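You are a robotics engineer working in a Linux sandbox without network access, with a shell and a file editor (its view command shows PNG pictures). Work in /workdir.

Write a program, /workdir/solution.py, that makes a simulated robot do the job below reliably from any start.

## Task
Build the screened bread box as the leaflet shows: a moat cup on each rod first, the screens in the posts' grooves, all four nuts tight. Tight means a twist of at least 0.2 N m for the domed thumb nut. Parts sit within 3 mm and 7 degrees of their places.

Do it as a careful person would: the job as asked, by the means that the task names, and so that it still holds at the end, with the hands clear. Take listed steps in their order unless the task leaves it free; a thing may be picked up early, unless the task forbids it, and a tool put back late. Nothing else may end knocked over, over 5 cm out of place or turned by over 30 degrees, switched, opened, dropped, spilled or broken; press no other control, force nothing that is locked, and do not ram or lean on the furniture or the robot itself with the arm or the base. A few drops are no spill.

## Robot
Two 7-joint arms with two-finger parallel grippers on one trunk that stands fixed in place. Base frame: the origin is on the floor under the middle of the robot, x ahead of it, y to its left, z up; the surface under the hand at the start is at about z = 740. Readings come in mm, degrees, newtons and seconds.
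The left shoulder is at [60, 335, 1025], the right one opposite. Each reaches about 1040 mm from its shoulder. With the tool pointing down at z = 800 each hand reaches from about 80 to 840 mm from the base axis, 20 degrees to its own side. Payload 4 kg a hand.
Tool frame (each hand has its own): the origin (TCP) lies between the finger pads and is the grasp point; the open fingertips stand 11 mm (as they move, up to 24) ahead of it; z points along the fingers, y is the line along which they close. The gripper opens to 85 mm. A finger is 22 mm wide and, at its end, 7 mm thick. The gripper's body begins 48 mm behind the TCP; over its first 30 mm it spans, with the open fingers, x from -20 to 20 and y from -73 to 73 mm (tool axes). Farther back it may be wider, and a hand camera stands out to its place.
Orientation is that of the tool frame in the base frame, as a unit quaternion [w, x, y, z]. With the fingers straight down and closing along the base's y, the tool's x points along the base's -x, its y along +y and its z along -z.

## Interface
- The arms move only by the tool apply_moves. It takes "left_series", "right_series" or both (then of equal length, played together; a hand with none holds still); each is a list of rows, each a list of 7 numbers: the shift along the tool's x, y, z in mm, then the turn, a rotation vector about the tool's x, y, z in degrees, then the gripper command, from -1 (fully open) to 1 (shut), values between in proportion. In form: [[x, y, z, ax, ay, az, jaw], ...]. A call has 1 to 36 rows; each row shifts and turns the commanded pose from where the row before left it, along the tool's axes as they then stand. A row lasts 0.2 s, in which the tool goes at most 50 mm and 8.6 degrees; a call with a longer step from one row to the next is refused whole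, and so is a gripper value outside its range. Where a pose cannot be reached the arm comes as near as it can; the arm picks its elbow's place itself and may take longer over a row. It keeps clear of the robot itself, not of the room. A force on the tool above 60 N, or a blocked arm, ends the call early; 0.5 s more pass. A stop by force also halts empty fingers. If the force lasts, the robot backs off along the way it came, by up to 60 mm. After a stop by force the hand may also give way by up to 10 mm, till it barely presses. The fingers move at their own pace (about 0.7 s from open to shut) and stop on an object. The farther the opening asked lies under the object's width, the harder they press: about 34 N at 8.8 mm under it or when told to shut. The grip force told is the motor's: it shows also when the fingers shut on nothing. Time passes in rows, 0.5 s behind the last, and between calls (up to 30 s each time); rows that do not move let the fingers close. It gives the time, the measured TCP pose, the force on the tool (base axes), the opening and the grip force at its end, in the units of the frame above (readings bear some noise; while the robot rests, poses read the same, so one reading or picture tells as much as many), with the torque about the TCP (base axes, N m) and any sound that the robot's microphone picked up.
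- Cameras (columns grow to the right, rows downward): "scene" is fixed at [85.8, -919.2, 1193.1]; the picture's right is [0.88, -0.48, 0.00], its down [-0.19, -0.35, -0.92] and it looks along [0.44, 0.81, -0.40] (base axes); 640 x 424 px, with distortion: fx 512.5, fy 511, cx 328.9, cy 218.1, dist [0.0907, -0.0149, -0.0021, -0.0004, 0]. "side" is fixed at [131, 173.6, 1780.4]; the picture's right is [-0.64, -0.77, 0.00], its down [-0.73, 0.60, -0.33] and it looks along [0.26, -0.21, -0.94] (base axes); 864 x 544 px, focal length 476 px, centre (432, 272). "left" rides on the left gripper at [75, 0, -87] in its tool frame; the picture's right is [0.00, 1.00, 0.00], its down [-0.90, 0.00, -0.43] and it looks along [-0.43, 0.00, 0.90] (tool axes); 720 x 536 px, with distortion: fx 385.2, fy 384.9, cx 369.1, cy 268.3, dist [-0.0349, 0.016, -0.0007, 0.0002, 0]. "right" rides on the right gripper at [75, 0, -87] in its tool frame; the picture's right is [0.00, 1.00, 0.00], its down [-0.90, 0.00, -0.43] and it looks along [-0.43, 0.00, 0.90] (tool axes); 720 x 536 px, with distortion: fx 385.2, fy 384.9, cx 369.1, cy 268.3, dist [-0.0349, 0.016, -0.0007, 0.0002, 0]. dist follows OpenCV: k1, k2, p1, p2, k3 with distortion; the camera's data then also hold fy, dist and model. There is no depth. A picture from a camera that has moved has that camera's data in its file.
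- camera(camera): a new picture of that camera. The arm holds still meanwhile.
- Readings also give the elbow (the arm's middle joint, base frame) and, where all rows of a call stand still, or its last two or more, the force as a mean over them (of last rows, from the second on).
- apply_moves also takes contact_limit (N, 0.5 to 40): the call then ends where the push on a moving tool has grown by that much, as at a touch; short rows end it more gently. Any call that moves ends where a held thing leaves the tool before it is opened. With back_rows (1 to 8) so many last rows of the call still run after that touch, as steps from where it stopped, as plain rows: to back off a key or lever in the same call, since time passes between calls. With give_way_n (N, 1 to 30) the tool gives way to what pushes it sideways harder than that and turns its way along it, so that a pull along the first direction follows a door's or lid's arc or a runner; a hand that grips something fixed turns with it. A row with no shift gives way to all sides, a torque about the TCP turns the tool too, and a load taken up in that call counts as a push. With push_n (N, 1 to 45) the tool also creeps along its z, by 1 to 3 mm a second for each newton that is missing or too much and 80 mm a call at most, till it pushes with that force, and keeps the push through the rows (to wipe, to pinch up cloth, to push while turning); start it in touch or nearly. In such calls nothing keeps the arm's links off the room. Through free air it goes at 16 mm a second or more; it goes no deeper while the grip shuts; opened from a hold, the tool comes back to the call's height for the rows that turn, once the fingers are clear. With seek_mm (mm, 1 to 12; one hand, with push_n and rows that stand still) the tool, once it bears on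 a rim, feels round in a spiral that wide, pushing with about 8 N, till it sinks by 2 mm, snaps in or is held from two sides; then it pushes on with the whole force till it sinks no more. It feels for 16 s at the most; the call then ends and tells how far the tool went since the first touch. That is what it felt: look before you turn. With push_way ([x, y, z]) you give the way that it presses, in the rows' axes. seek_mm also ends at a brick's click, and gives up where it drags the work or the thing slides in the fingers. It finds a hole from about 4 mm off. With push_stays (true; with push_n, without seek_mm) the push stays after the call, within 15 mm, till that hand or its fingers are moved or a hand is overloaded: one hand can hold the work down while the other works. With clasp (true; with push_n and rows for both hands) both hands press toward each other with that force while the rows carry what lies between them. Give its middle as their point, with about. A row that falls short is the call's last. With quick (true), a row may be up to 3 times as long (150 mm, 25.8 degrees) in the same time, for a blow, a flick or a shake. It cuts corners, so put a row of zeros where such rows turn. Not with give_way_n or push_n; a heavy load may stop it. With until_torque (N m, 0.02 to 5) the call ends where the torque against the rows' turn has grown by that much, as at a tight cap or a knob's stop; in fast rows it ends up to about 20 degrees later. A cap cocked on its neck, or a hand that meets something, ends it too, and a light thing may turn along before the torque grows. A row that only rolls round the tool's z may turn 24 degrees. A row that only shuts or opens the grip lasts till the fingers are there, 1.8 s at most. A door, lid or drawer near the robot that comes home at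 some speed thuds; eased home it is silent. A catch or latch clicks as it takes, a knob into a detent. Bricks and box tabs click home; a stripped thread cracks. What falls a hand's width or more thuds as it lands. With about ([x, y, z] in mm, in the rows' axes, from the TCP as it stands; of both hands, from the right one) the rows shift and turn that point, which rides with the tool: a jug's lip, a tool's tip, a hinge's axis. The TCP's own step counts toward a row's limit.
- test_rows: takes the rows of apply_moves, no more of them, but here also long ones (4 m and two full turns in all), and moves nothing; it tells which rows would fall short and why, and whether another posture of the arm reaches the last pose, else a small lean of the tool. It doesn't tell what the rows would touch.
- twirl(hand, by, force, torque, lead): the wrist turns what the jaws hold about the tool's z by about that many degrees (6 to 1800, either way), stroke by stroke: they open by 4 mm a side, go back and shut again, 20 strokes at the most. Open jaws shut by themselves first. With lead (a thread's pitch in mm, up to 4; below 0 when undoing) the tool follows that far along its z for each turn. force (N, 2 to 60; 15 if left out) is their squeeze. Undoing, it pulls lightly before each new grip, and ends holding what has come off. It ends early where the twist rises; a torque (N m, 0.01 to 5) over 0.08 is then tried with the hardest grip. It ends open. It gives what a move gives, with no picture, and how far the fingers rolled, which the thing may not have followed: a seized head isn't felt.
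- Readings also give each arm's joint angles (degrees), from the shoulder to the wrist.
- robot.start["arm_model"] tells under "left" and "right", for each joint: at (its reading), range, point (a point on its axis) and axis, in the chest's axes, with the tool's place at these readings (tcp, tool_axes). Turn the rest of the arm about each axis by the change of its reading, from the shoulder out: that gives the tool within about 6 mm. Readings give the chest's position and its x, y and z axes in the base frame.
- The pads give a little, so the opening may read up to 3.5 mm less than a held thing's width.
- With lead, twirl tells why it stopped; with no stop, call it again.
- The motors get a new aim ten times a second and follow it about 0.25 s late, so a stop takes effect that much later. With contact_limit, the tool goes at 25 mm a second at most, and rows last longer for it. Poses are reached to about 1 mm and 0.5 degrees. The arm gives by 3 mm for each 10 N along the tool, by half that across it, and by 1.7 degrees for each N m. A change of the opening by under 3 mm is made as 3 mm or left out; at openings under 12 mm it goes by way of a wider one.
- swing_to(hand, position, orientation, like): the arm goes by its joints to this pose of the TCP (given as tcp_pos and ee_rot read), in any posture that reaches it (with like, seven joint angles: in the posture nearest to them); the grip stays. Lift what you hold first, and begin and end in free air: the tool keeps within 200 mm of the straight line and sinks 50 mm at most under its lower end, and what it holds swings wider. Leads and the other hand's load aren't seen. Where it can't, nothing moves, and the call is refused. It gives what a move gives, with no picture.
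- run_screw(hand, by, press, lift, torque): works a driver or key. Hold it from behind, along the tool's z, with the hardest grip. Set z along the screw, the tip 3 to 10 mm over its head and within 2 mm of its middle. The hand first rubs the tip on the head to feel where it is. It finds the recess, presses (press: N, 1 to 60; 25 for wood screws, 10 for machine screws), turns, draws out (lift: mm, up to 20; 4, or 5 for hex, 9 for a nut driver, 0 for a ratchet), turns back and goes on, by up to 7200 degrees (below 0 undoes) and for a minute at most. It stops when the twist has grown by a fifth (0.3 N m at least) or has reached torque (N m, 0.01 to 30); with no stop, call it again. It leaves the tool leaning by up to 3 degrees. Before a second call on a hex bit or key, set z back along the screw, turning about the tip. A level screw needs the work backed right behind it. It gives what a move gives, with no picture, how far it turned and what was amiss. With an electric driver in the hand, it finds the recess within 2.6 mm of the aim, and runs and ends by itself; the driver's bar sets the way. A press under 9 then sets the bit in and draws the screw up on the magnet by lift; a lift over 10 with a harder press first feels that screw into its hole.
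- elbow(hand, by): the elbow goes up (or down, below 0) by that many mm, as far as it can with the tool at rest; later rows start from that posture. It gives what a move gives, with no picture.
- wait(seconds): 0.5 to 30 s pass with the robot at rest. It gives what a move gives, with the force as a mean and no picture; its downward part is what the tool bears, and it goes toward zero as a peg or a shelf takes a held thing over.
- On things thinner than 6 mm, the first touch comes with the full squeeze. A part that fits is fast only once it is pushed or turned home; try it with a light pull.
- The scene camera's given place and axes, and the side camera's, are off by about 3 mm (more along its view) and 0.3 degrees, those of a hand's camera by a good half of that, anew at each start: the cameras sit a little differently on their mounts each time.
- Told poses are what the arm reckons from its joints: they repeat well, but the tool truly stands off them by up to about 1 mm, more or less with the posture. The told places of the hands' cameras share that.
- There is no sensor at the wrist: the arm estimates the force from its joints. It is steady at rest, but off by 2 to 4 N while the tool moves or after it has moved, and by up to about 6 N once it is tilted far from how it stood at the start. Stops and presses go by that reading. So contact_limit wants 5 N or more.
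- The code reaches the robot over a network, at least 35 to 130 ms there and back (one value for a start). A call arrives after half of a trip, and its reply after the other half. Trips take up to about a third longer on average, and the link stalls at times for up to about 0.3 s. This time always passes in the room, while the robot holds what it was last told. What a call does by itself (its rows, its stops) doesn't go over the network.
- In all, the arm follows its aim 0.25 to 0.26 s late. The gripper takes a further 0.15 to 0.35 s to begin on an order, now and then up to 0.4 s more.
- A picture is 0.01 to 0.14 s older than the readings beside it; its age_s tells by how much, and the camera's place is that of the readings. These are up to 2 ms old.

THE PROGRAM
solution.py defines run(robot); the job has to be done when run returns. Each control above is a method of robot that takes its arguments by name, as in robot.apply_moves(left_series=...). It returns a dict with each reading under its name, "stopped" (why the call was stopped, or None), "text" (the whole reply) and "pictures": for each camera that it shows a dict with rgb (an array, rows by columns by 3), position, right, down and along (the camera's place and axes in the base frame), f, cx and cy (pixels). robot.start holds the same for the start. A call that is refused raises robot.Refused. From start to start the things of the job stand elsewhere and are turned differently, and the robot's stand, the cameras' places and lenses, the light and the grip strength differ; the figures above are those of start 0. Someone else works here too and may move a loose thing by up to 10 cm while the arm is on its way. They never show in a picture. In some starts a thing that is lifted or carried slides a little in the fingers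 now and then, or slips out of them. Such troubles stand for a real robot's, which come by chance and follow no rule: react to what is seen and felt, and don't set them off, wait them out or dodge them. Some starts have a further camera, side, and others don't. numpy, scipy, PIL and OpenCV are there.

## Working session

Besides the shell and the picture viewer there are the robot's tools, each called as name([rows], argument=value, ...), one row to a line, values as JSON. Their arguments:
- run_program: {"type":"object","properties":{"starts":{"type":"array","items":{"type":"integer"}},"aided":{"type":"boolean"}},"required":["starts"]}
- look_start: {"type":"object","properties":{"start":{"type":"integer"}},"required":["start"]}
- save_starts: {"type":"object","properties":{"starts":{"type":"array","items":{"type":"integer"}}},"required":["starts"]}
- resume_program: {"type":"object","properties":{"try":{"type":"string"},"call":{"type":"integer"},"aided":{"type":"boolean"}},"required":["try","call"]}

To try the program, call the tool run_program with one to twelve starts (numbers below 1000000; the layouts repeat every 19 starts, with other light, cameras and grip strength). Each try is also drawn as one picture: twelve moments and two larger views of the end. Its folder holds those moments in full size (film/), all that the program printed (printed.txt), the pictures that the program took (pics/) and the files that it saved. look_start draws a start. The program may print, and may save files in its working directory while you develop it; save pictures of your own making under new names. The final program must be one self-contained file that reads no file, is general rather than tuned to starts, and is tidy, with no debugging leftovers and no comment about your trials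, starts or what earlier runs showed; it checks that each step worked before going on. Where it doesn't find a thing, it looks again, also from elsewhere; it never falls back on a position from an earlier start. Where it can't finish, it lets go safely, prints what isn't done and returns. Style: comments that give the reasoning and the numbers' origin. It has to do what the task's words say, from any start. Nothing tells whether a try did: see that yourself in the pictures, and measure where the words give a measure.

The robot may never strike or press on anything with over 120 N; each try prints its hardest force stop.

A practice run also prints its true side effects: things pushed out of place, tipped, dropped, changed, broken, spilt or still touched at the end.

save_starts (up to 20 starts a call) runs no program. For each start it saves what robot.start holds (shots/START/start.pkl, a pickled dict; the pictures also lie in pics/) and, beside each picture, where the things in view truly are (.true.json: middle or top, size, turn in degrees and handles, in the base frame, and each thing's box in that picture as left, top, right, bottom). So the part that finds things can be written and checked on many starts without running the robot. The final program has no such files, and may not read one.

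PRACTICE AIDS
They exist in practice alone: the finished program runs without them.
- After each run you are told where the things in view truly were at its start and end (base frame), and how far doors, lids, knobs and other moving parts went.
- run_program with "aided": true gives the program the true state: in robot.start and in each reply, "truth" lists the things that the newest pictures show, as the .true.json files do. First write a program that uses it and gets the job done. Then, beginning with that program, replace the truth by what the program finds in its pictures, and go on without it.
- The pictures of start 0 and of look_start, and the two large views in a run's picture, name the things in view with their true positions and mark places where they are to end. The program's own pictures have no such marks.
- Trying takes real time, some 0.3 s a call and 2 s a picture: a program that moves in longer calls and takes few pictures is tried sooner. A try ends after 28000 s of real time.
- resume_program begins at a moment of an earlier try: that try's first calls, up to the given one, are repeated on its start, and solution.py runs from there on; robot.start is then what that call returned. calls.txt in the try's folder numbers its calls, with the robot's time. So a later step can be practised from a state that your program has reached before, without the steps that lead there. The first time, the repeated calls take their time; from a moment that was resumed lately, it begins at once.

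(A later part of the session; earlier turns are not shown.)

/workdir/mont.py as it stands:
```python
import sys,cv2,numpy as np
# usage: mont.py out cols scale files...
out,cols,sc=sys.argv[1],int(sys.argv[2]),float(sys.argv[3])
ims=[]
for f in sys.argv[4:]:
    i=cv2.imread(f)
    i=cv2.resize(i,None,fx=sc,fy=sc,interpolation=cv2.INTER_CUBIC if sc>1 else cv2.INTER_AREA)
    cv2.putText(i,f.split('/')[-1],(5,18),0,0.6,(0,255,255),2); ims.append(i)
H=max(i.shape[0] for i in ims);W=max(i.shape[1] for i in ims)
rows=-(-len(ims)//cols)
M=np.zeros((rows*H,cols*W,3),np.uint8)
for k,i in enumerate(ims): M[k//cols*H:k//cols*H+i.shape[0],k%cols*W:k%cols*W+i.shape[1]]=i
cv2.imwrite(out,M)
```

run_program(starts=[20,21,22,24,25,26,27,28,29,30], aided=true)

```text
start 20: the program ran to its end; ended at 77 s after 32 calls; force stops 0; side effects: none; picture: runs/018_start20/film.png
truly, at the start (base frame, mm): bread box plinth middle [503.0, -89.0, 831.0], turned -100.0 degrees; rimmed floor board middle [516.0, 186.0, 768.0], turned -88.0 degrees; green roof board middle [528.0, -383.0, 769.0], turned -104.0 degrees; moat cup middle [279.0, -257.0, 756.0], turned -101.0 degrees; grooved post middle [273.0, -175.0, 792.0], turned -64.0 degrees; moat cup middle [266.0, -343.0, 756.0], turned -91.0 degrees; grooved post middle [389.0, -280.0, 792.0], turned 71.0 degrees; moat cup middle [304.0, -418.0, 756.0], turned -94.0 degrees; grooved post middle [368.0, -345.0, 792.0], turned 3.0 degrees; moat cup middle [280.0, -526.0, 756.0], turned -54.0 degrees; grooved post middle [391.0, -507.0, 792.0], turned 178.0 degrees; long fly screen middle [373.0, 201.0, 798.0], turned -94.0 degrees; long fly screen middle [339.0, 203.0, 798.0], turned -94.0 degrees;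 short fly screen middle [305.0, 205.0, 798.0], turned -94.0 degrees; short fly screen middle [271.0, 207.0, 798.0], turned -94.0 degrees; domed thumb nut middle [266.0, -27.0, 750.0], turned 69.0 degrees
truly, at the end (base frame, mm): bread box plinth middle [503.0, -89.0, 831.0], turned -100.0 degrees; rimmed floor board middle [516.0, 186.0, 768.0], turned -88.0 degrees; green roof board middle [528.0, -383.0, 769.0], turned -104.0 degrees; moat cup middle [279.0, -257.0, 756.0], turned -101.0 degrees; grooved post middle [273.0, -175.0, 792.0], turned -64.0 degrees; moat cup middle [266.0, -343.0, 756.0], turned -91.0 degrees; grooved post middle [389.0, -280.0, 792.0], turned 71.0 degrees; moat cup middle [304.0, -418.0, 756.0], turned -94.0 degrees; grooved post middle [368.0, -345.0, 792.0], turned 3.0 degrees; moat cup middle [280.0, -526.0, 756.0], turned -54.0 degrees; grooved post middle [391.0, -507.0, 792.0], turned 178.0 degrees; long fly screen middle [373.0, 201.0, 798.0], turned -94.0 degrees; long fly screen middle [339.0, 203.0, 798.0], turned -94.0 degrees; short fly screen middle [305.0, 205.0, 798.0], turned -94.0 degrees; short fly screen middle [271.0, 207.0, 798.0], turned -94.0 degrees; domed thumb nut middle [266.0, -27.0, 750.0], turned 69.0 degrees
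11 4 13 47 76.8

start 21: the program ran to its end; ended at 72 s after 32 calls; force stops 0; side effects: none; picture: runs/018_start21/film.png
truly, at the start (base frame, mm): bread box plinth middle [536.0, -7.0, 831.0], turned -91.0 degrees; rimmed floor board middle [578.0, 238.0, 768.0], turned -87.0 degrees; green roof board middle [555.0, -268.0, 769.0], turned -93.0 degrees; moat cup middle [321.0, -106.0, 756.0], turned -65.0 degrees; grooved post middle [419.0, -192.0, 792.0], turned -112.0 degrees; moat cup middle [355.0, -196.0, 756.0], turned -62.0 degrees; grooved post middle [414.0, -233.0, 792.0], turned 94.0 degrees; moat cup middle [331.0, -298.0, 756.0], turned -117.0 degrees; grooved post middle [434.0, -310.0, 792.0], turned 8.0 degrees; moat cup middle [340.0, -426.0, 756.0], turned -66.0 degrees; grooved post middle [400.0, -356.0, 792.0], turned 172.0 degrees; long fly screen middle [423.0, 339.0, 798.0], turned -57.0 degrees; long fly screen middle [395.0, 320.0, 798.0], turned -57.0 degrees; short fly screen middle [366.0, 302.0, 798.0], turned -57.0 degrees; short fly screen middle [338.0, 283.0, 798.0], turned -57.0 degrees; domed thumb nut middle [382.0, 70.0, 750.0], turned 30.0 degrees
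truly, at the end (base frame, mm): bread box plinth middle [536.0, -7.0, 831.0], turned -91.0 degrees; rimmed floor board middle [578.0, 238.0, 768.0], turned -87.0 degrees; green roof board middle [555.0, -268.0, 769.0], turned -93.0 degrees; moat cup middle [321.0, -106.0, 756.0], turned -65.0 degrees; grooved post middle [419.0, -192.0, 792.0], turned -112.0 degrees; moat cup middle [355.0, -196.0, 756.0], turned -62.0 degrees; grooved post middle [414.0, -233.0, 792.0], turned 94.0 degrees; moat cup middle [331.0, -298.0, 756.0], turned -117.0 degrees; grooved post middle [434.0, -310.0, 792.0], turned 8.0 degrees; moat cup middle [340.0, -426.0, 756.0], turned -66.0 degrees; grooved post middle [400.0, -356.0, 792.0], turned 172.0 degrees; long fly screen middle [423.0, 339.0, 798.0], turned -57.0 degrees; long fly screen middle [395.0, 320.0, 798.0], turned -57.0 degrees; short fly screen middle [366.0, 302.0, 798.0], turned -57.0 degrees; short fly screen middle [338.0, 283.0, 798.0], turned -57.0 degrees; domed thumb nut middle [382.0, 70.0, 750.0], turned 30.0 degrees
11 2 12 46 71.5

start 22: the program ran to its end; ended at 76 s after 32 calls; force stops 0; side effects: none; picture: runs/018_start22/film.png
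truly, at the start (base frame, mm): bread box plinth middle [571.0, -56.0, 831.0], turned -91.0 degrees; rimmed floor board middle [578.0, 235.0, 768.0], turned -79.0 degrees; green roof board middle [590.0, -305.0, 769.0], turned -86.0 degrees; moat cup middle [399.0, -157.0, 756.0], turned 71.0 degrees; grooved post middle [468.0, -277.0, 792.0], turned -92.0 degrees; moat cup middle [359.0, -296.0, 756.0], turned -86.0 degrees; grooved post middle [336.0, -167.0, 792.0], turned 99.0 degrees; moat cup middle [320.0, -391.0, 756.0], turned -79.0 degrees; grooved post middle [424.0, -275.0, 792.0], turned 10.0 degrees; moat cup middle [520.0, -466.0, 756.0], turned 162.0 degrees; grooved post middle [432.0, -417.0, 792.0], turned -156.0 degrees; long fly screen middle [425.0, 271.0, 798.0], turned -89.0 degrees; long fly screen middle [391.0, 270.0, 798.0], turned -89.0 degrees; short fly screen middle [357.0, 270.0, 798.0], turned -89.0 degrees; short fly screen middle [323.0, 269.0, 798.0], turned -89.0 degrees; domed thumb nut middle [387.0, 5.0, 750.0], turned -47.0 degrees
truly, at the end (base frame, mm): bread box plinth middle [571.0, -56.0, 831.0], turned -91.0 degrees; rimmed floor board middle [578.0, 235.0, 768.0], turned -79.0 degrees; green roof board middle [590.0, -305.0, 769.0], turned -86.0 degrees; moat cup middle [399.0, -157.0, 756.0], turned 71.0 degrees; grooved post middle [468.0, -277.0, 792.0], turned -92.0 degrees; moat cup middle [359.0, -296.0, 756.0], turned -86.0 degrees; grooved post middle [336.0, -167.0, 792.0], turned 99.0 degrees; moat cup middle [320.0, -391.0, 756.0], turned -79.0 degrees; grooved post middle [424.0, -275.0, 792.0], turned 10.0 degrees; moat cup middle [520.0, -466.0, 756.0], turned 162.0 degrees; grooved post middle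 [432.0, -417.0, 792.0], turned -156.0 degrees; long fly screen middle [425.0, 271.0, 798.0], turned -89.0 degrees; long fly screen middle [391.0, 270.0, 798.0], turned -89.0 degrees; short fly screen middle [357.0, 270.0, 798.0], turned -89.0 degrees; short fly screen middle [323.0, 269.0, 798.0], turned -89.0 degrees; domed thumb nut middle [387.0, 5.0, 750.0], turned -47.0 degrees
11 2 12 49 75.5

start 24: the program ran to its end; ended at 74 s after 32 calls; force stops 0; side effects: none; picture: runs/018_start24/film.png
truly, at the start (base frame, mm): bread box plinth middle [481.0, 5.0, 831.0], turned -88.0 degrees; rimmed floor board middle [519.0, 293.0, 768.0], turned -93.0 degrees; green roof board middle [509.0, -278.0, 769.0], turned -85.0 degrees; moat cup middle [276.0, -106.0, 756.0], turned -61.0 degrees; grooved post middle [338.0, -127.0, 792.0], turned -86.0 degrees; moat cup middle [305.0, -190.0, 756.0], turned -85.0 degrees; grooved post middle [367.0, -237.0, 792.0], turned 69.0 degrees; moat cup middle [280.0, -267.0, 756.0], turned -81.0 degrees; grooved post middle [352.0, -289.0, 792.0], turned -26.0 degrees; moat cup middle [352.0, -430.0, 756.0], turned -95.0 degrees; grooved post middle [292.0, -325.0, 792.0], turned 156.0 degrees; long fly screen middle [378.0, 325.0, 798.0], turned -89.0 degrees; long fly screen middle [344.0, 324.0, 798.0], turned -89.0 degrees; short fly screen middle [310.0, 323.0, 798.0], turned -89.0 degrees; short fly screen middle [276.0, 322.0, 798.0], turned -89.0 degrees; domed thumb nut middle [404.0, 178.0, 750.0], turned 104.0 degrees
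truly, at the end (base frame, mm): bread box plinth middle [481.0, 5.0, 831.0], turned -88.0 degrees; rimmed floor board middle [519.0, 293.0, 768.0], turned -93.0 degrees; green roof board middle [509.0, -278.0, 769.0], turned -85.0 degrees; moat cup middle [276.0, -106.0, 756.0], turned -61.0 degrees; grooved post middle [338.0, -127.0, 792.0], turned -86.0 degrees; moat cup middle [305.0, -190.0, 756.0], turned -85.0 degrees; grooved post middle [367.0, -237.0, 792.0], turned 69.0 degrees; moat cup middle [280.0, -267.0, 756.0], turned -81.0 degrees; grooved post middle [352.0, -289.0, 792.0], turned -26.0 degrees; moat cup middle [352.0, -430.0, 756.0], turned -95.0 degrees; grooved post middle [292.0, -325.0, 792.0], turned 156.0 degrees; long fly screen middle [378.0, 325.0, 798.0], turned -89.0 degrees; long fly screen middle [344.0, 324.0, 798.0], turned -89.0 degrees; short fly screen middle [310.0, 323.0, 798.0], turned -89.0 degrees; short fly screen middle [276.0, 322.0, 798.0], turned -89.0 degrees; domed thumb nut middle [404.0, 178.0, 750.0], turned 104.0 degrees
11 4 11 47 74.2

start 25: the program ran to its end; ended at 76 s after 32 calls; force stops 0; side effects: none; picture: runs/018_start25/film.png
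truly, at the start (base frame, mm): bread box plinth middle [549.0, -41.0, 831.0], turned -99.0 degrees; rimmed floor board middle [604.0, 227.0, 768.0], turned -87.0 degrees; green roof board middle [590.0, -324.0, 769.0], turned -92.0 degrees; moat cup middle [354.0, -163.0, 756.0], turned 12.0 degrees; grooved post middle [466.0, -239.0, 792.0], turned -122.0 degrees; moat cup middle [341.0, -258.0, 756.0], turned -110.0 degrees; grooved post middle [408.0, -284.0, 792.0], turned 71.0 degrees; moat cup middle [328.0, -361.0, 756.0], turned -100.0 degrees; grooved post middle [468.0, -304.0, 792.0], turned -11.0 degrees; moat cup middle [311.0, -462.0, 756.0], turned -88.0 degrees; grooved post middle [429.0, -465.0, 792.0], turned 165.0 degrees; long fly screen middle [422.0, 268.0, 798.0], turned -73.0 degrees; long fly screen middle [389.0, 258.0, 798.0], turned -73.0 degrees; short fly screen middle [357.0, 249.0, 798.0], turned -73.0 degrees; short fly screen middle [324.0, 239.0, 798.0], turned -73.0 degrees; domed thumb nut middle [449.0, 132.0, 750.0], turned -64.0 degrees
truly, at the end (base frame, mm): bread box plinth middle [549.0, -41.0, 831.0], turned -99.0 degrees; rimmed floor board middle [604.0, 227.0, 768.0], turned -87.0 degrees; green roof board middle [590.0, -324.0, 769.0], turned -92.0 degrees; moat cup middle [354.0, -163.0, 756.0], turned 12.0 degrees; grooved post middle [466.0, -239.0, 792.0], turned -122.0 degrees; moat cup middle [341.0, -258.0, 756.0], turned -110.0 degrees; grooved post middle [408.0, -284.0, 792.0], turned 71.0 degrees; moat cup middle [328.0, -361.0, 756.0], turned -100.0 degrees; grooved post middle [468.0, -304.0, 792.0], turned -11.0 degrees; moat cup middle [311.0, -462.0, 756.0], turned -88.0 degrees; grooved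 post middle [429.0, -465.0, 792.0], turned 165.0 degrees; long fly screen middle [422.0, 268.0, 798.0], turned -73.0 degrees; long fly screen middle [389.0, 258.0, 798.0], turned -73.0 degrees; short fly screen middle [357.0, 249.0, 798.0], turned -73.0 degrees; short fly screen middle [324.0, 239.0, 798.0], turned -73.0 degrees; domed thumb nut middle [449.0, 132.0, 750.0], turned -64.0 degrees
11 3 12 48 75.5

start 26: the program ran to its end; ended at 74 s after 32 calls; force stops 0; side effects: none; picture: runs/018_start26/film.png
truly, at the start (base frame, mm): bread box plinth middle [571.0, 53.0, 831.0], turned 179.0 degrees; rimmed floor board middle [574.0, 319.0, 768.0], turned -92.0 degrees; green roof board middle [584.0, -201.0, 769.0], turned -86.0 degrees; moat cup middle [344.0, -112.0, 756.0], turned -109.0 degrees; grooved post middle [324.0, -27.0, 792.0], turned -56.0 degrees; moat cup middle [361.0, -181.0, 756.0], turned -95.0 degrees; grooved post middle [425.0, -124.0, 792.0], turned 99.0 degrees; moat cup middle [359.0, -284.0, 756.0], turned -80.0 degrees; grooved post middle [458.0, -218.0, 792.0], turned -20.0 degrees; moat cup middle [497.0, -392.0, 756.0], turned 4.0 degrees; grooved post middle [456.0, -332.0, 792.0], turned -149.0 degrees; long fly screen middle [426.0, 309.0, 798.0], turned -102.0 degrees; long fly screen middle [392.0, 316.0, 798.0], turned -102.0 degrees; short fly screen middle [359.0, 324.0, 798.0], turned -102.0 degrees; short fly screen middle [326.0, 331.0, 798.0], turned -102.0 degrees; domed thumb nut middle [387.0, 69.0, 750.0], turned 94.0 degrees
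truly, at the end (base frame, mm): bread box plinth middle [571.0, 53.0, 831.0], turned 179.0 degrees; rimmed floor board middle [574.0, 319.0, 768.0], turned -92.0 degrees; green roof board middle [584.0, -201.0, 769.0], turned -86.0 degrees; moat cup middle [344.0, -112.0, 756.0], turned -109.0 degrees; grooved post middle [324.0, -27.0, 792.0], turned -56.0 degrees; moat cup middle [361.0, -181.0, 756.0], turned -95.0 degrees; grooved post middle [425.0, -124.0, 792.0], turned 99.0 degrees; moat cup middle [359.0, -284.0, 756.0], turned -80.0 degrees; grooved post middle [458.0, -218.0, 792.0], turned -20.0 degrees; moat cup middle [497.0, -392.0, 756.0], turned 4.0 degrees; grooved post middle [456.0, -332.0, 792.0], turned -149.0 degrees; long fly screen middle [426.0, 309.0, 798.0], turned -102.0 degrees; long fly screen middle [392.0, 316.0, 798.0], turned -102.0 degrees; short fly screen middle [359.0, 324.0, 798.0], turned -102.0 degrees; short fly screen middle [326.0, 331.0, 798.0], turned -102.0 degrees; domed thumb nut middle [387.0, 69.0, 750.0], turned 94.0 degrees
11 4 13 47 74.3

start 27: the program ran to its end; ended at 78 s after 32 calls; force stops 0; side effects: none; picture: runs/018_start27/film.png
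truly, at the start (base frame, mm): bread box plinth middle [605.0, 60.0, 831.0], turned -88.0 degrees; rimmed floor board middle [636.0, 353.0, 768.0], turned -78.0 degrees; green roof board middle [597.0, -220.0, 769.0], turned -83.0 degrees; moat cup middle [369.0, 8.0, 756.0], turned -106.0 degrees; grooved post middle [448.0, -87.0, 792.0], turned -107.0 degrees; moat cup middle [392.0, -134.0, 756.0], turned -89.0 degrees; grooved post middle [464.0, -150.0, 792.0], turned 117.0 degrees; moat cup middle [377.0, -240.0, 756.0], turned -114.0 degrees; grooved post middle [459.0, -230.0, 792.0], turned 0.0 degrees; moat cup middle [429.0, -387.0, 756.0], turned -175.0 degrees; grooved post middle [587.0, -371.0, 792.0], turned 174.0 degrees; long fly screen middle [477.0, 334.0, 798.0], turned -91.0 degrees; long fly screen middle [443.0, 334.0, 798.0], turned -91.0 degrees; short fly screen middle [409.0, 335.0, 798.0], turned -91.0 degrees; short fly screen middle [375.0, 335.0, 798.0], turned -91.0 degrees; domed thumb nut middle [431.0, 141.0, 750.0], turned 31.0 degrees
truly, at the end (base frame, mm): bread box plinth middle [605.0, 60.0, 831.0], turned -88.0 degrees; rimmed floor board middle [636.0, 353.0, 768.0], turned -78.0 degrees; green roof board middle [597.0, -220.0, 769.0], turned -83.0 degrees; moat cup middle [369.0, 8.0, 756.0], turned -106.0 degrees; grooved post middle [448.0, -87.0, 792.0], turned -107.0 degrees; moat cup middle [392.0, -134.0, 756.0], turned -89.0 degrees; grooved post middle [464.0, -150.0, 792.0], turned 117.0 degrees; moat cup middle [377.0, -240.0, 756.0], turned -114.0 degrees; grooved post middle [459.0, -230.0, 792.0], turned 0.0 degrees; moat cup middle [429.0, -387.0, 756.0], turned -175.0 degrees; grooved post middle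 [587.0, -371.0, 792.0], turned 174.0 degrees; long fly screen middle [477.0, 334.0, 798.0], turned -91.0 degrees; long fly screen middle [443.0, 334.0, 798.0], turned -91.0 degrees; short fly screen middle [409.0, 335.0, 798.0], turned -91.0 degrees; short fly screen middle [375.0, 335.0, 798.0], turned -91.0 degrees; domed thumb nut middle [431.0, 141.0, 750.0], turned 31.0 degrees
11 3 12 49 77.5

start 28: the program ran to its end; ended at 77 s after 32 calls; force stops 0; side effects: none; picture: runs/018_start28/film.png
truly, at the start (base frame, mm): bread box plinth middle [532.0, -6.0, 831.0], turned -92.0 degrees; rimmed floor board middle [594.0, 305.0, 768.0], turned -87.0 degrees; green roof board middle [560.0, -270.0, 769.0], turned -82.0 degrees; moat cup middle [331.0, -133.0, 756.0], turned -90.0 degrees; grooved post middle [403.0, -186.0, 792.0], turned -119.0 degrees; moat cup middle [339.0, -202.0, 756.0], turned -103.0 degrees; grooved post middle [412.0, -247.0, 792.0], turned 113.0 degrees; moat cup middle [354.0, -291.0, 756.0], turned -102.0 degrees; grooved post middle [429.0, -298.0, 792.0], turned 12.0 degrees; moat cup middle [324.0, -383.0, 756.0], turned -57.0 degrees; grooved post middle [407.0, -411.0, 792.0], turned 171.0 degrees; long fly screen middle [436.0, 283.0, 798.0], turned -112.0 degrees; long fly screen middle [404.0, 295.0, 798.0], turned -112.0 degrees; short fly screen middle [373.0, 308.0, 798.0], turned -112.0 degrees; short fly screen middle [341.0, 321.0, 798.0], turned -112.0 degrees; domed thumb nut middle [355.0, 111.0, 750.0], turned 53.0 degrees
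truly, at the end (base frame, mm): bread box plinth middle [532.0, -6.0, 831.0], turned -92.0 degrees; rimmed floor board middle [594.0, 305.0, 768.0], turned -87.0 degrees; green roof board middle [560.0, -270.0, 769.0], turned -82.0 degrees; moat cup middle [331.0, -133.0, 756.0], turned -90.0 degrees; grooved post middle [403.0, -186.0, 792.0], turned -119.0 degrees; moat cup middle [339.0, -202.0, 756.0], turned -103.0 degrees; grooved post middle [412.0, -247.0, 792.0], turned 113.0 degrees; moat cup middle [354.0, -291.0, 756.0], turned -102.0 degrees; grooved post middle [429.0, -298.0, 792.0], turned 12.0 degrees; moat cup middle [324.0, -383.0, 756.0], turned -57.0 degrees; grooved post middle [407.0, -411.0, 792.0], turned 171.0 degrees; long fly screen middle [436.0, 283.0, 798.0], turned -112.0 degrees; long fly screen middle [404.0, 295.0, 798.0], turned -112.0 degrees; short fly screen middle [373.0, 308.0, 798.0], turned -112.0 degrees; short fly screen middle [341.0, 321.0, 798.0], turned -112.0 degrees; domed thumb nut middle [355.0, 111.0, 750.0], turned 53.0 degrees
11 3 13 49 76.9

start 29: the program ran to its end; ended at 77 s after 32 calls; force stops 0; side effects: none; picture: runs/018_start29/film.png
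truly, at the start (base frame, mm): bread box plinth middle [532.0, 83.0, 831.0], turned -179.0 degrees; rimmed floor board middle [567.0, 314.0, 768.0], turned -93.0 degrees; green roof board middle [547.0, -191.0, 769.0], turned -88.0 degrees; moat cup middle [338.0, -74.0, 756.0], turned -62.0 degrees; grooved post middle [449.0, -53.0, 792.0], turned -88.0 degrees; moat cup middle [364.0, -153.0, 756.0], turned -78.0 degrees; grooved post middle [421.0, -148.0, 792.0], turned 89.0 degrees; moat cup middle [322.0, -268.0, 756.0], turned -64.0 degrees; grooved post middle [397.0, -244.0, 792.0], turned 8.0 degrees; moat cup middle [393.0, -381.0, 756.0], turned 82.0 degrees; grooved post middle [494.0, -331.0, 792.0], turned 169.0 degrees; long fly screen middle [434.0, 286.0, 798.0], turned -92.0 degrees; long fly screen middle [400.0, 287.0, 798.0], turned -92.0 degrees; short fly screen middle [366.0, 289.0, 798.0], turned -92.0 degrees; short fly screen middle [332.0, 290.0, 798.0], turned -92.0 degrees; domed thumb nut middle [405.0, -62.0, 750.0], turned 150.0 degrees
truly, at the end (base frame, mm): bread box plinth middle [532.0, 83.0, 831.0], turned -179.0 degrees; rimmed floor board middle [567.0, 314.0, 768.0], turned -93.0 degrees; green roof board middle [547.0, -191.0, 769.0], turned -88.0 degrees; moat cup middle [338.0, -74.0, 756.0], turned -62.0 degrees; grooved post middle [449.0, -53.0, 792.0], turned -88.0 degrees; moat cup middle [364.0, -153.0, 756.0], turned -78.0 degrees; grooved post middle [421.0, -148.0, 792.0], turned 89.0 degrees; moat cup middle [322.0, -268.0, 756.0], turned -64.0 degrees; grooved post middle [397.0, -244.0, 792.0], turned 8.0 degrees; moat cup middle [393.0, -381.0, 756.0], turned 82.0 degrees; grooved post middle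 [494.0, -331.0, 792.0], turned 169.0 degrees; long fly screen middle [434.0, 286.0, 798.0], turned -92.0 degrees; long fly screen middle [400.0, 287.0, 798.0], turned -92.0 degrees; short fly screen middle [366.0, 289.0, 798.0], turned -92.0 degrees; short fly screen middle [332.0, 290.0, 798.0], turned -92.0 degrees; domed thumb nut middle [405.0, -62.0, 750.0], turned 150.0 degrees
11 2 12 48 76.5

start 30: the program ran to its end; ended at 75 s after 32 calls; force stops 0; side effects: none; picture: runs/018_start30/film.png
truly, at the start (base frame, mm): bread box plinth middle [475.0, 10.0, 831.0], turned -90.0 degrees; rimmed floor board middle [534.0, 267.0, 768.0], turned -88.0 degrees; green roof board middle [511.0, -253.0, 769.0], turned -98.0 degrees; moat cup middle [313.0, -31.0, 756.0], turned -67.0 degrees; grooved post middle [315.0, -120.0, 792.0], turned -105.0 degrees; moat cup middle [273.0, -195.0, 756.0], turned -101.0 degrees; grooved post middle [353.0, -184.0, 792.0], turned 114.0 degrees; moat cup middle [291.0, -266.0, 756.0], turned -91.0 degrees; grooved post middle [357.0, -272.0, 792.0], turned 36.0 degrees; moat cup middle [285.0, -338.0, 756.0], turned 113.0 degrees; grooved post middle [368.0, -384.0, 792.0], turned -179.0 degrees; long fly screen middle [373.0, 269.0, 798.0], turned -83.0 degrees; long fly screen middle [339.0, 265.0, 798.0], turned -83.0 degrees; short fly screen middle [305.0, 260.0, 798.0], turned -83.0 degrees; short fly screen middle [271.0, 256.0, 798.0], turned -83.0 degrees; domed thumb nut middle [250.0, 43.0, 750.0], turned 28.0 degrees
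truly, at the end (base frame, mm): bread box plinth middle [475.0, 10.0, 831.0], turned -90.0 degrees; rimmed floor board middle [534.0, 267.0, 768.0], turned -88.0 degrees; green roof board middle [511.0, -253.0, 769.0], turned -98.0 degrees; moat cup middle [313.0, -31.0, 756.0], turned -67.0 degrees; grooved post middle [315.0, -120.0, 792.0], turned -105.0 degrees; moat cup middle [273.0, -195.0, 756.0], turned -101.0 degrees; grooved post middle [353.0, -184.0, 792.0], turned 114.0 degrees; moat cup middle [291.0, -266.0, 756.0], turned -91.0 degrees; grooved post middle [357.0, -272.0, 792.0], turned 36.0 degrees; moat cup middle [285.0, -338.0, 756.0], turned 113.0 degrees; grooved post middle [368.0, -384.0, 792.0], turned -179.0 degrees; long fly screen middle [373.0, 269.0, 798.0], turned -83.0 degrees; long fly screen middle [339.0, 265.0, 798.0], turned -83.0 degrees; short fly screen middle [305.0, 260.0, 798.0], turned -83.0 degrees; short fly screen middle [271.0, 256.0, 798.0], turned -83.0 degrees; domed thumb nut middle [250.0, 43.0, 750.0], turned 28.0 degrees
11 2 12 48 74.5
```

run_program(starts=[23,31,33,34,35,36,37], aided=true)

```text
start 23: the program ran to its end; ended at 73 s after 32 calls; force stops 0; side effects: none; picture: runs/019_start23/film.png
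truly, at the start (base frame, mm): bread box plinth middle [616.0, 0.0, 831.0], turned 178.0 degrees; rimmed floor board middle [644.0, 240.0, 768.0], turned -93.0 degrees; green roof board middle [621.0, -239.0, 769.0], turned -95.0 degrees; moat cup middle [421.0, -109.0, 756.0], turned -125.0 degrees; grooved post middle [465.0, -189.0, 792.0], turned -111.0 degrees; moat cup middle [391.0, -221.0, 756.0], turned -81.0 degrees; grooved post middle [462.0, -244.0, 792.0], turned 85.0 degrees; moat cup middle [394.0, -305.0, 756.0], turned -99.0 degrees; grooved post middle [473.0, -306.0, 792.0], turned -18.0 degrees; moat cup middle [411.0, -418.0, 756.0], turned -93.0 degrees; grooved post middle [559.0, -398.0, 792.0], turned 163.0 degrees; long fly screen middle [487.0, 293.0, 798.0], turned -88.0 degrees; long fly screen middle [453.0, 293.0, 798.0], turned -88.0 degrees; short fly screen middle [419.0, 292.0, 798.0], turned -88.0 degrees; short fly screen middle [385.0, 291.0, 798.0], turned -88.0 degrees; domed thumb nut middle [458.0, 131.0, 750.0], turned 45.0 degrees
truly, at the end (base frame, mm): bread box plinth middle [616.0, 0.0, 831.0], turned 178.0 degrees; rimmed floor board middle [644.0, 240.0, 768.0], turned -93.0 degrees; green roof board middle [621.0, -239.0, 769.0], turned -95.0 degrees; moat cup middle [421.0, -109.0, 756.0], turned -125.0 degrees; grooved post middle [465.0, -189.0, 792.0], turned -111.0 degrees; moat cup middle [391.0, -221.0, 756.0], turned -81.0 degrees; grooved post middle [462.0, -244.0, 792.0], turned 85.0 degrees; moat cup middle [394.0, -305.0, 756.0], turned -99.0 degrees; grooved post middle [473.0, -306.0, 792.0], turned -18.0 degrees; moat cup middle [411.0, -418.0, 756.0], turned -93.0 degrees; grooved post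 middle [559.0, -398.0, 792.0], turned 163.0 degrees; long fly screen middle [487.0, 293.0, 798.0], turned -88.0 degrees; long fly screen middle [453.0, 293.0, 798.0], turned -88.0 degrees; short fly screen middle [419.0, 292.0, 798.0], turned -88.0 degrees; short fly screen middle [385.0, 291.0, 798.0], turned -88.0 degrees; domed thumb nut middle [458.0, 131.0, 750.0], turned 45.0 degrees
11 2 11 45 72.7

start 31: the program ran to its end; ended at 75 s after 32 calls; force stops 0; side effects: none; picture: runs/019_start31/film.png
truly, at the start (base frame, mm): bread box plinth middle [662.0, -1.0, 831.0], turned -90.0 degrees; rimmed floor board middle [718.0, 251.0, 768.0], turned -92.0 degrees; green roof board middle [694.0, -249.0, 769.0], turned -89.0 degrees; moat cup middle [508.0, -96.0, 756.0], turned 138.0 degrees; grooved post middle [577.0, -153.0, 792.0], turned -82.0 degrees; moat cup middle [495.0, -185.0, 756.0], turned -78.0 degrees; grooved post middle [568.0, -231.0, 792.0], turned 78.0 degrees; moat cup middle [510.0, -312.0, 756.0], turned -107.0 degrees; grooved post middle [570.0, -300.0, 792.0], turned 5.0 degrees; moat cup middle [499.0, -396.0, 756.0], turned 101.0 degrees; grooved post middle [591.0, -386.0, 792.0], turned 162.0 degrees; long fly screen middle [577.0, 266.0, 798.0], turned -83.0 degrees; long fly screen middle [543.0, 262.0, 798.0], turned -83.0 degrees; short fly screen middle [510.0, 258.0, 798.0], turned -83.0 degrees; short fly screen middle [476.0, 253.0, 798.0], turned -83.0 degrees; domed thumb nut middle [464.0, 108.0, 750.0], turned 168.0 degrees
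truly, at the end (base frame, mm): bread box plinth middle [662.0, -1.0, 831.0], turned -90.0 degrees; rimmed floor board middle [718.0, 251.0, 768.0], turned -92.0 degrees; green roof board middle [694.0, -249.0, 769.0], turned -89.0 degrees; moat cup middle [508.0, -96.0, 756.0], turned 138.0 degrees; grooved post middle [577.0, -153.0, 792.0], turned -82.0 degrees; moat cup middle [495.0, -185.0, 756.0], turned -78.0 degrees; grooved post middle [568.0, -231.0, 792.0], turned 78.0 degrees; moat cup middle [510.0, -312.0, 756.0], turned -107.0 degrees; grooved post middle [570.0, -300.0, 792.0], turned 5.0 degrees; moat cup middle [499.0, -396.0, 756.0], turned 101.0 degrees; grooved post middle [591.0, -386.0, 792.0], turned 162.0 degrees; long fly screen middle [577.0, 266.0, 798.0], turned -83.0 degrees; long fly screen middle [543.0, 262.0, 798.0], turned -83.0 degrees; short fly screen middle [510.0, 258.0, 798.0], turned -83.0 degrees; short fly screen middle [476.0, 253.0, 798.0], turned -83.0 degrees; domed thumb nut middle [464.0, 108.0, 750.0], turned 168.0 degrees
11 3 11 46 75.0

start 33: the program ran to its end; ended at 78 s after 32 calls; force stops 0; side effects: none; picture: runs/019_start33/film.png
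truly, at the start (base frame, mm): bread box plinth middle [556.0, -53.0, 831.0], turned 166.0 degrees; rimmed floor board middle [555.0, 203.0, 768.0], turned -91.0 degrees; green roof board middle [566.0, -349.0, 769.0], turned -77.0 degrees; moat cup middle [317.0, -115.0, 756.0], turned -84.0 degrees; grooved post middle [387.0, -144.0, 792.0], turned -63.0 degrees; moat cup middle [356.0, -285.0, 756.0], turned -75.0 degrees; grooved post middle [358.0, -199.0, 792.0], turned 117.0 degrees; moat cup middle [342.0, -406.0, 756.0], turned -100.0 degrees; grooved post middle [381.0, -344.0, 792.0], turned -10.0 degrees; moat cup middle [340.0, -480.0, 756.0], turned -17.0 degrees; grooved post middle [425.0, -296.0, 792.0], turned -158.0 degrees; long fly screen middle [416.0, 260.0, 798.0], turned -80.0 degrees; long fly screen middle [383.0, 255.0, 798.0], turned -80.0 degrees; short fly screen middle [349.0, 249.0, 798.0], turned -80.0 degrees; short fly screen middle [316.0, 243.0, 798.0], turned -80.0 degrees; domed thumb nut middle [369.0, -12.0, 750.0], turned 159.0 degrees
truly, at the end (base frame, mm): bread box plinth middle [556.0, -53.0, 831.0], turned 166.0 degrees; rimmed floor board middle [555.0, 203.0, 768.0], turned -91.0 degrees; green roof board middle [566.0, -349.0, 769.0], turned -77.0 degrees; moat cup middle [317.0, -115.0, 756.0], turned -84.0 degrees; grooved post middle [387.0, -144.0, 792.0], turned -63.0 degrees; moat cup middle [356.0, -285.0, 756.0], turned -75.0 degrees; grooved post middle [358.0, -199.0, 792.0], turned 117.0 degrees; moat cup middle [342.0, -406.0, 756.0], turned -100.0 degrees; grooved post middle [381.0, -344.0, 792.0], turned -10.0 degrees; moat cup middle [340.0, -480.0, 756.0], turned -17.0 degrees; grooved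 post middle [425.0, -296.0, 792.0], turned -158.0 degrees; long fly screen middle [416.0, 260.0, 798.0], turned -80.0 degrees; long fly screen middle [383.0, 255.0, 798.0], turned -80.0 degrees; short fly screen middle [349.0, 249.0, 798.0], turned -80.0 degrees; short fly screen middle [316.0, 243.0, 798.0], turned -80.0 degrees; domed thumb nut middle [369.0, -12.0, 750.0], turned 159.0 degrees
11 3 11 49 77.5

start 34: the program ran to its end; ended at 76 s after 32 calls; force stops 0; side effects: none; picture: runs/019_start34/film.png
truly, at the start (base frame, mm): bread box plinth middle [510.0, 10.0, 831.0], turned -76.0 degrees; rimmed floor board middle [542.0, 303.0, 768.0], turned -84.0 degrees; green roof board middle [517.0, -281.0, 769.0], turned -99.0 degrees; moat cup middle [263.0, -150.0, 756.0], turned -99.0 degrees; grooved post middle [312.0, -85.0, 792.0], turned -108.0 degrees; moat cup middle [311.0, -233.0, 756.0], turned -69.0 degrees; grooved post middle [379.0, -179.0, 792.0], turned 85.0 degrees; moat cup middle [311.0, -313.0, 756.0], turned -75.0 degrees; grooved post middle [369.0, -293.0, 792.0], turned -14.0 degrees; moat cup middle [362.0, -458.0, 756.0], turned -93.0 degrees; grooved post middle [351.0, -383.0, 792.0], turned -171.0 degrees; long fly screen middle [391.0, 298.0, 798.0], turned -91.0 degrees; long fly screen middle [357.0, 298.0, 798.0], turned -91.0 degrees; short fly screen middle [323.0, 299.0, 798.0], turned -91.0 degrees; short fly screen middle [289.0, 300.0, 798.0], turned -91.0 degrees; domed thumb nut middle [268.0, 185.0, 750.0], turned 53.0 degrees
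truly, at the end (base frame, mm): bread box plinth middle [510.0, 10.0, 831.0], turned -76.0 degrees; rimmed floor board middle [542.0, 303.0, 768.0], turned -84.0 degrees; green roof board middle [517.0, -281.0, 769.0], turned -99.0 degrees; moat cup middle [263.0, -150.0, 756.0], turned -99.0 degrees; grooved post middle [312.0, -85.0, 792.0], turned -108.0 degrees; moat cup middle [311.0, -233.0, 756.0], turned -69.0 degrees; grooved post middle [379.0, -179.0, 792.0], turned 85.0 degrees; moat cup middle [311.0, -313.0, 756.0], turned -75.0 degrees; grooved post middle [369.0, -293.0, 792.0], turned -14.0 degrees; moat cup middle [362.0, -458.0, 756.0], turned -93.0 degrees; grooved post middle [351.0, -383.0, 792.0], turned -171.0 degrees; long fly screen middle [391.0, 298.0, 798.0], turned -91.0 degrees; long fly screen middle [357.0, 298.0, 798.0], turned -91.0 degrees; short fly screen middle [323.0, 299.0, 798.0], turned -91.0 degrees; short fly screen middle [289.0, 300.0, 798.0], turned -91.0 degrees; domed thumb nut middle [268.0, 185.0, 750.0], turned 53.0 degrees
11 3 11 49 76.3

start 35: the program ran to its end; ended at 77 s after 32 calls; force stops 0; side effects: none; picture: runs/019_start35/film.png
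truly, at the start (base frame, mm): bread box plinth middle [600.0, -98.0, 831.0], turned 2.0 degrees; rimmed floor board middle [633.0, 162.0, 768.0], turned -95.0 degrees; green roof board middle [609.0, -372.0, 769.0], turned -103.0 degrees; moat cup middle [384.0, -162.0, 756.0], turned 144.0 degrees; grooved post middle [424.0, -279.0, 792.0], turned -56.0 degrees; moat cup middle [368.0, -257.0, 756.0], turned -95.0 degrees; grooved post middle [440.0, -228.0, 792.0], turned 84.0 degrees; moat cup middle [413.0, -355.0, 756.0], turned -65.0 degrees; grooved post middle [445.0, -414.0, 792.0], turned -3.0 degrees; moat cup middle [415.0, -476.0, 756.0], turned -83.0 degrees; grooved post middle [405.0, -414.0, 792.0], turned -167.0 degrees; long fly screen middle [487.0, 197.0, 798.0], turned -103.0 degrees; long fly screen middle [454.0, 205.0, 798.0], turned -103.0 degrees; short fly screen middle [421.0, 212.0, 798.0], turned -103.0 degrees; short fly screen middle [388.0, 220.0, 798.0], turned -103.0 degrees; domed thumb nut middle [393.0, 96.0, 750.0], turned 146.0 degrees
truly, at the end (base frame, mm): bread box plinth middle [600.0, -98.0, 831.0], turned 2.0 degrees; rimmed floor board middle [633.0, 162.0, 768.0], turned -95.0 degrees; green roof board middle [609.0, -372.0, 769.0], turned -103.0 degrees; moat cup middle [384.0, -162.0, 756.0], turned 144.0 degrees; grooved post middle [424.0, -279.0, 792.0], turned -56.0 degrees; moat cup middle [368.0, -257.0, 756.0], turned -95.0 degrees; grooved post middle [440.0, -228.0, 792.0], turned 84.0 degrees; moat cup middle [413.0, -355.0, 756.0], turned -65.0 degrees; grooved post middle [445.0, -414.0, 792.0], turned -3.0 degrees; moat cup middle [415.0, -476.0, 756.0], turned -83.0 degrees; grooved post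 middle [405.0, -414.0, 792.0], turned -167.0 degrees; long fly screen middle [487.0, 197.0, 798.0], turned -103.0 degrees; long fly screen middle [454.0, 205.0, 798.0], turned -103.0 degrees; short fly screen middle [421.0, 212.0, 798.0], turned -103.0 degrees; short fly screen middle [388.0, 220.0, 798.0], turned -103.0 degrees; domed thumb nut middle [393.0, 96.0, 750.0], turned 146.0 degrees
11 2 11 46 77.0

start 36: the program ran to its end; ended at 75 s after 32 calls; force stops 0; side effects: none; picture: runs/019_start36/film.png
truly, at the start (base frame, mm): bread box plinth middle [601.0, 3.0, 831.0], turned -86.0 degrees; rimmed floor board middle [646.0, 287.0, 768.0], turned -88.0 degrees; green roof board middle [606.0, -270.0, 769.0], turned -100.0 degrees; moat cup middle [430.0, -71.0, 756.0], turned 45.0 degrees; grooved post middle [453.0, -186.0, 792.0], turned -100.0 degrees; moat cup middle [389.0, -215.0, 756.0], turned -78.0 degrees; grooved post middle [455.0, -254.0, 792.0], turned 58.0 degrees; moat cup middle [378.0, -295.0, 756.0], turned -88.0 degrees; grooved post middle [462.0, -306.0, 792.0], turned -6.0 degrees; moat cup middle [428.0, -426.0, 756.0], turned -67.0 degrees; grooved post middle [455.0, -355.0, 792.0], turned -165.0 degrees; long fly screen middle [479.0, 285.0, 798.0], turned -80.0 degrees; long fly screen middle [445.0, 279.0, 798.0], turned -80.0 degrees; short fly screen middle [412.0, 273.0, 798.0], turned -80.0 degrees; short fly screen middle [378.0, 267.0, 798.0], turned -80.0 degrees; domed thumb nut middle [369.0, 125.0, 750.0], turned 48.0 degrees
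truly, at the end (base frame, mm): bread box plinth middle [601.0, 3.0, 831.0], turned -86.0 degrees; rimmed floor board middle [646.0, 287.0, 768.0], turned -88.0 degrees; green roof board middle [606.0, -270.0, 769.0], turned -100.0 degrees; moat cup middle [430.0, -71.0, 756.0], turned 45.0 degrees; grooved post middle [453.0, -186.0, 792.0], turned -100.0 degrees; moat cup middle [389.0, -215.0, 756.0], turned -78.0 degrees; grooved post middle [455.0, -254.0, 792.0], turned 58.0 degrees; moat cup middle [378.0, -295.0, 756.0], turned -88.0 degrees; grooved post middle [462.0, -306.0, 792.0], turned -6.0 degrees; moat cup middle [428.0, -426.0, 756.0], turned -67.0 degrees; grooved post middle [455.0, -355.0, 792.0], turned -165.0 degrees; long fly screen middle [479.0, 285.0, 798.0], turned -80.0 degrees; long fly screen middle [445.0, 279.0, 798.0], turned -80.0 degrees; short fly screen middle [412.0, 273.0, 798.0], turned -80.0 degrees; short fly screen middle [378.0, 267.0, 798.0], turned -80.0 degrees; domed thumb nut middle [369.0, 125.0, 750.0], turned 48.0 degrees
11 3 11 45 75.0

start 37: the program ran to its end; ended at 74 s after 32 calls; force stops 0; side effects: none; picture: runs/019_start37/film.png
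truly, at the start (base frame, mm): bread box plinth middle [434.0, -51.0, 831.0], turned -91.0 degrees; rimmed floor board middle [540.0, 225.0, 768.0], turned -104.0 degrees; green roof board middle [501.0, -318.0, 769.0], turned -81.0 degrees; moat cup middle [284.0, -215.0, 756.0], turned -93.0 degrees; grooved post middle [357.0, -206.0, 792.0], turned -101.0 degrees; moat cup middle [268.0, -289.0, 756.0], turned -93.0 degrees; grooved post middle [360.0, -261.0, 792.0], turned 81.0 degrees; moat cup middle [288.0, -376.0, 756.0], turned -104.0 degrees; grooved post middle [320.0, -305.0, 792.0], turned -2.0 degrees; moat cup middle [265.0, -498.0, 756.0], turned 5.0 degrees; grooved post middle [347.0, -413.0, 792.0], turned 170.0 degrees; long fly screen middle [394.0, 261.0, 798.0], turned -92.0 degrees; long fly screen middle [360.0, 262.0, 798.0], turned -92.0 degrees; short fly screen middle [326.0, 264.0, 798.0], turned -92.0 degrees; short fly screen middle [292.0, 265.0, 798.0], turned -92.0 degrees; domed thumb nut middle [294.0, 374.0, 750.0], turned -14.0 degrees
truly, at the end (base frame, mm): bread box plinth middle [434.0, -51.0, 831.0], turned -91.0 degrees; rimmed floor board middle [540.0, 225.0, 768.0], turned -104.0 degrees; green roof board middle [501.0, -318.0, 769.0], turned -81.0 degrees; moat cup middle [284.0, -215.0, 756.0], turned -93.0 degrees; grooved post middle [357.0, -206.0, 792.0], turned -101.0 degrees; moat cup middle [268.0, -289.0, 756.0], turned -93.0 degrees; grooved post middle [360.0, -261.0, 792.0], turned 81.0 degrees; moat cup middle [288.0, -376.0, 756.0], turned -104.0 degrees; grooved post middle [320.0, -305.0, 792.0], turned -2.0 degrees; moat cup middle [265.0, -498.0, 756.0], turned 5.0 degrees; grooved post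 middle [347.0, -413.0, 792.0], turned 170.0 degrees; long fly screen middle [394.0, 261.0, 798.0], turned -92.0 degrees; long fly screen middle [360.0, 262.0, 798.0], turned -92.0 degrees; short fly screen middle [326.0, 264.0, 798.0], turned -92.0 degrees; short fly screen middle [292.0, 265.0, 798.0], turned -92.0 degrees; domed thumb nut middle [294.0, 374.0, 750.0], turned -14.0 degrees
11 2 12 44 74.4
```

```bash
cd /workdir; python mont.py v1.png 5 0.45 $(for d in runs/01[89]_start*; do ls $d/pics/*right.png | sed -n 3p; done)
```

```text
(no output)
```

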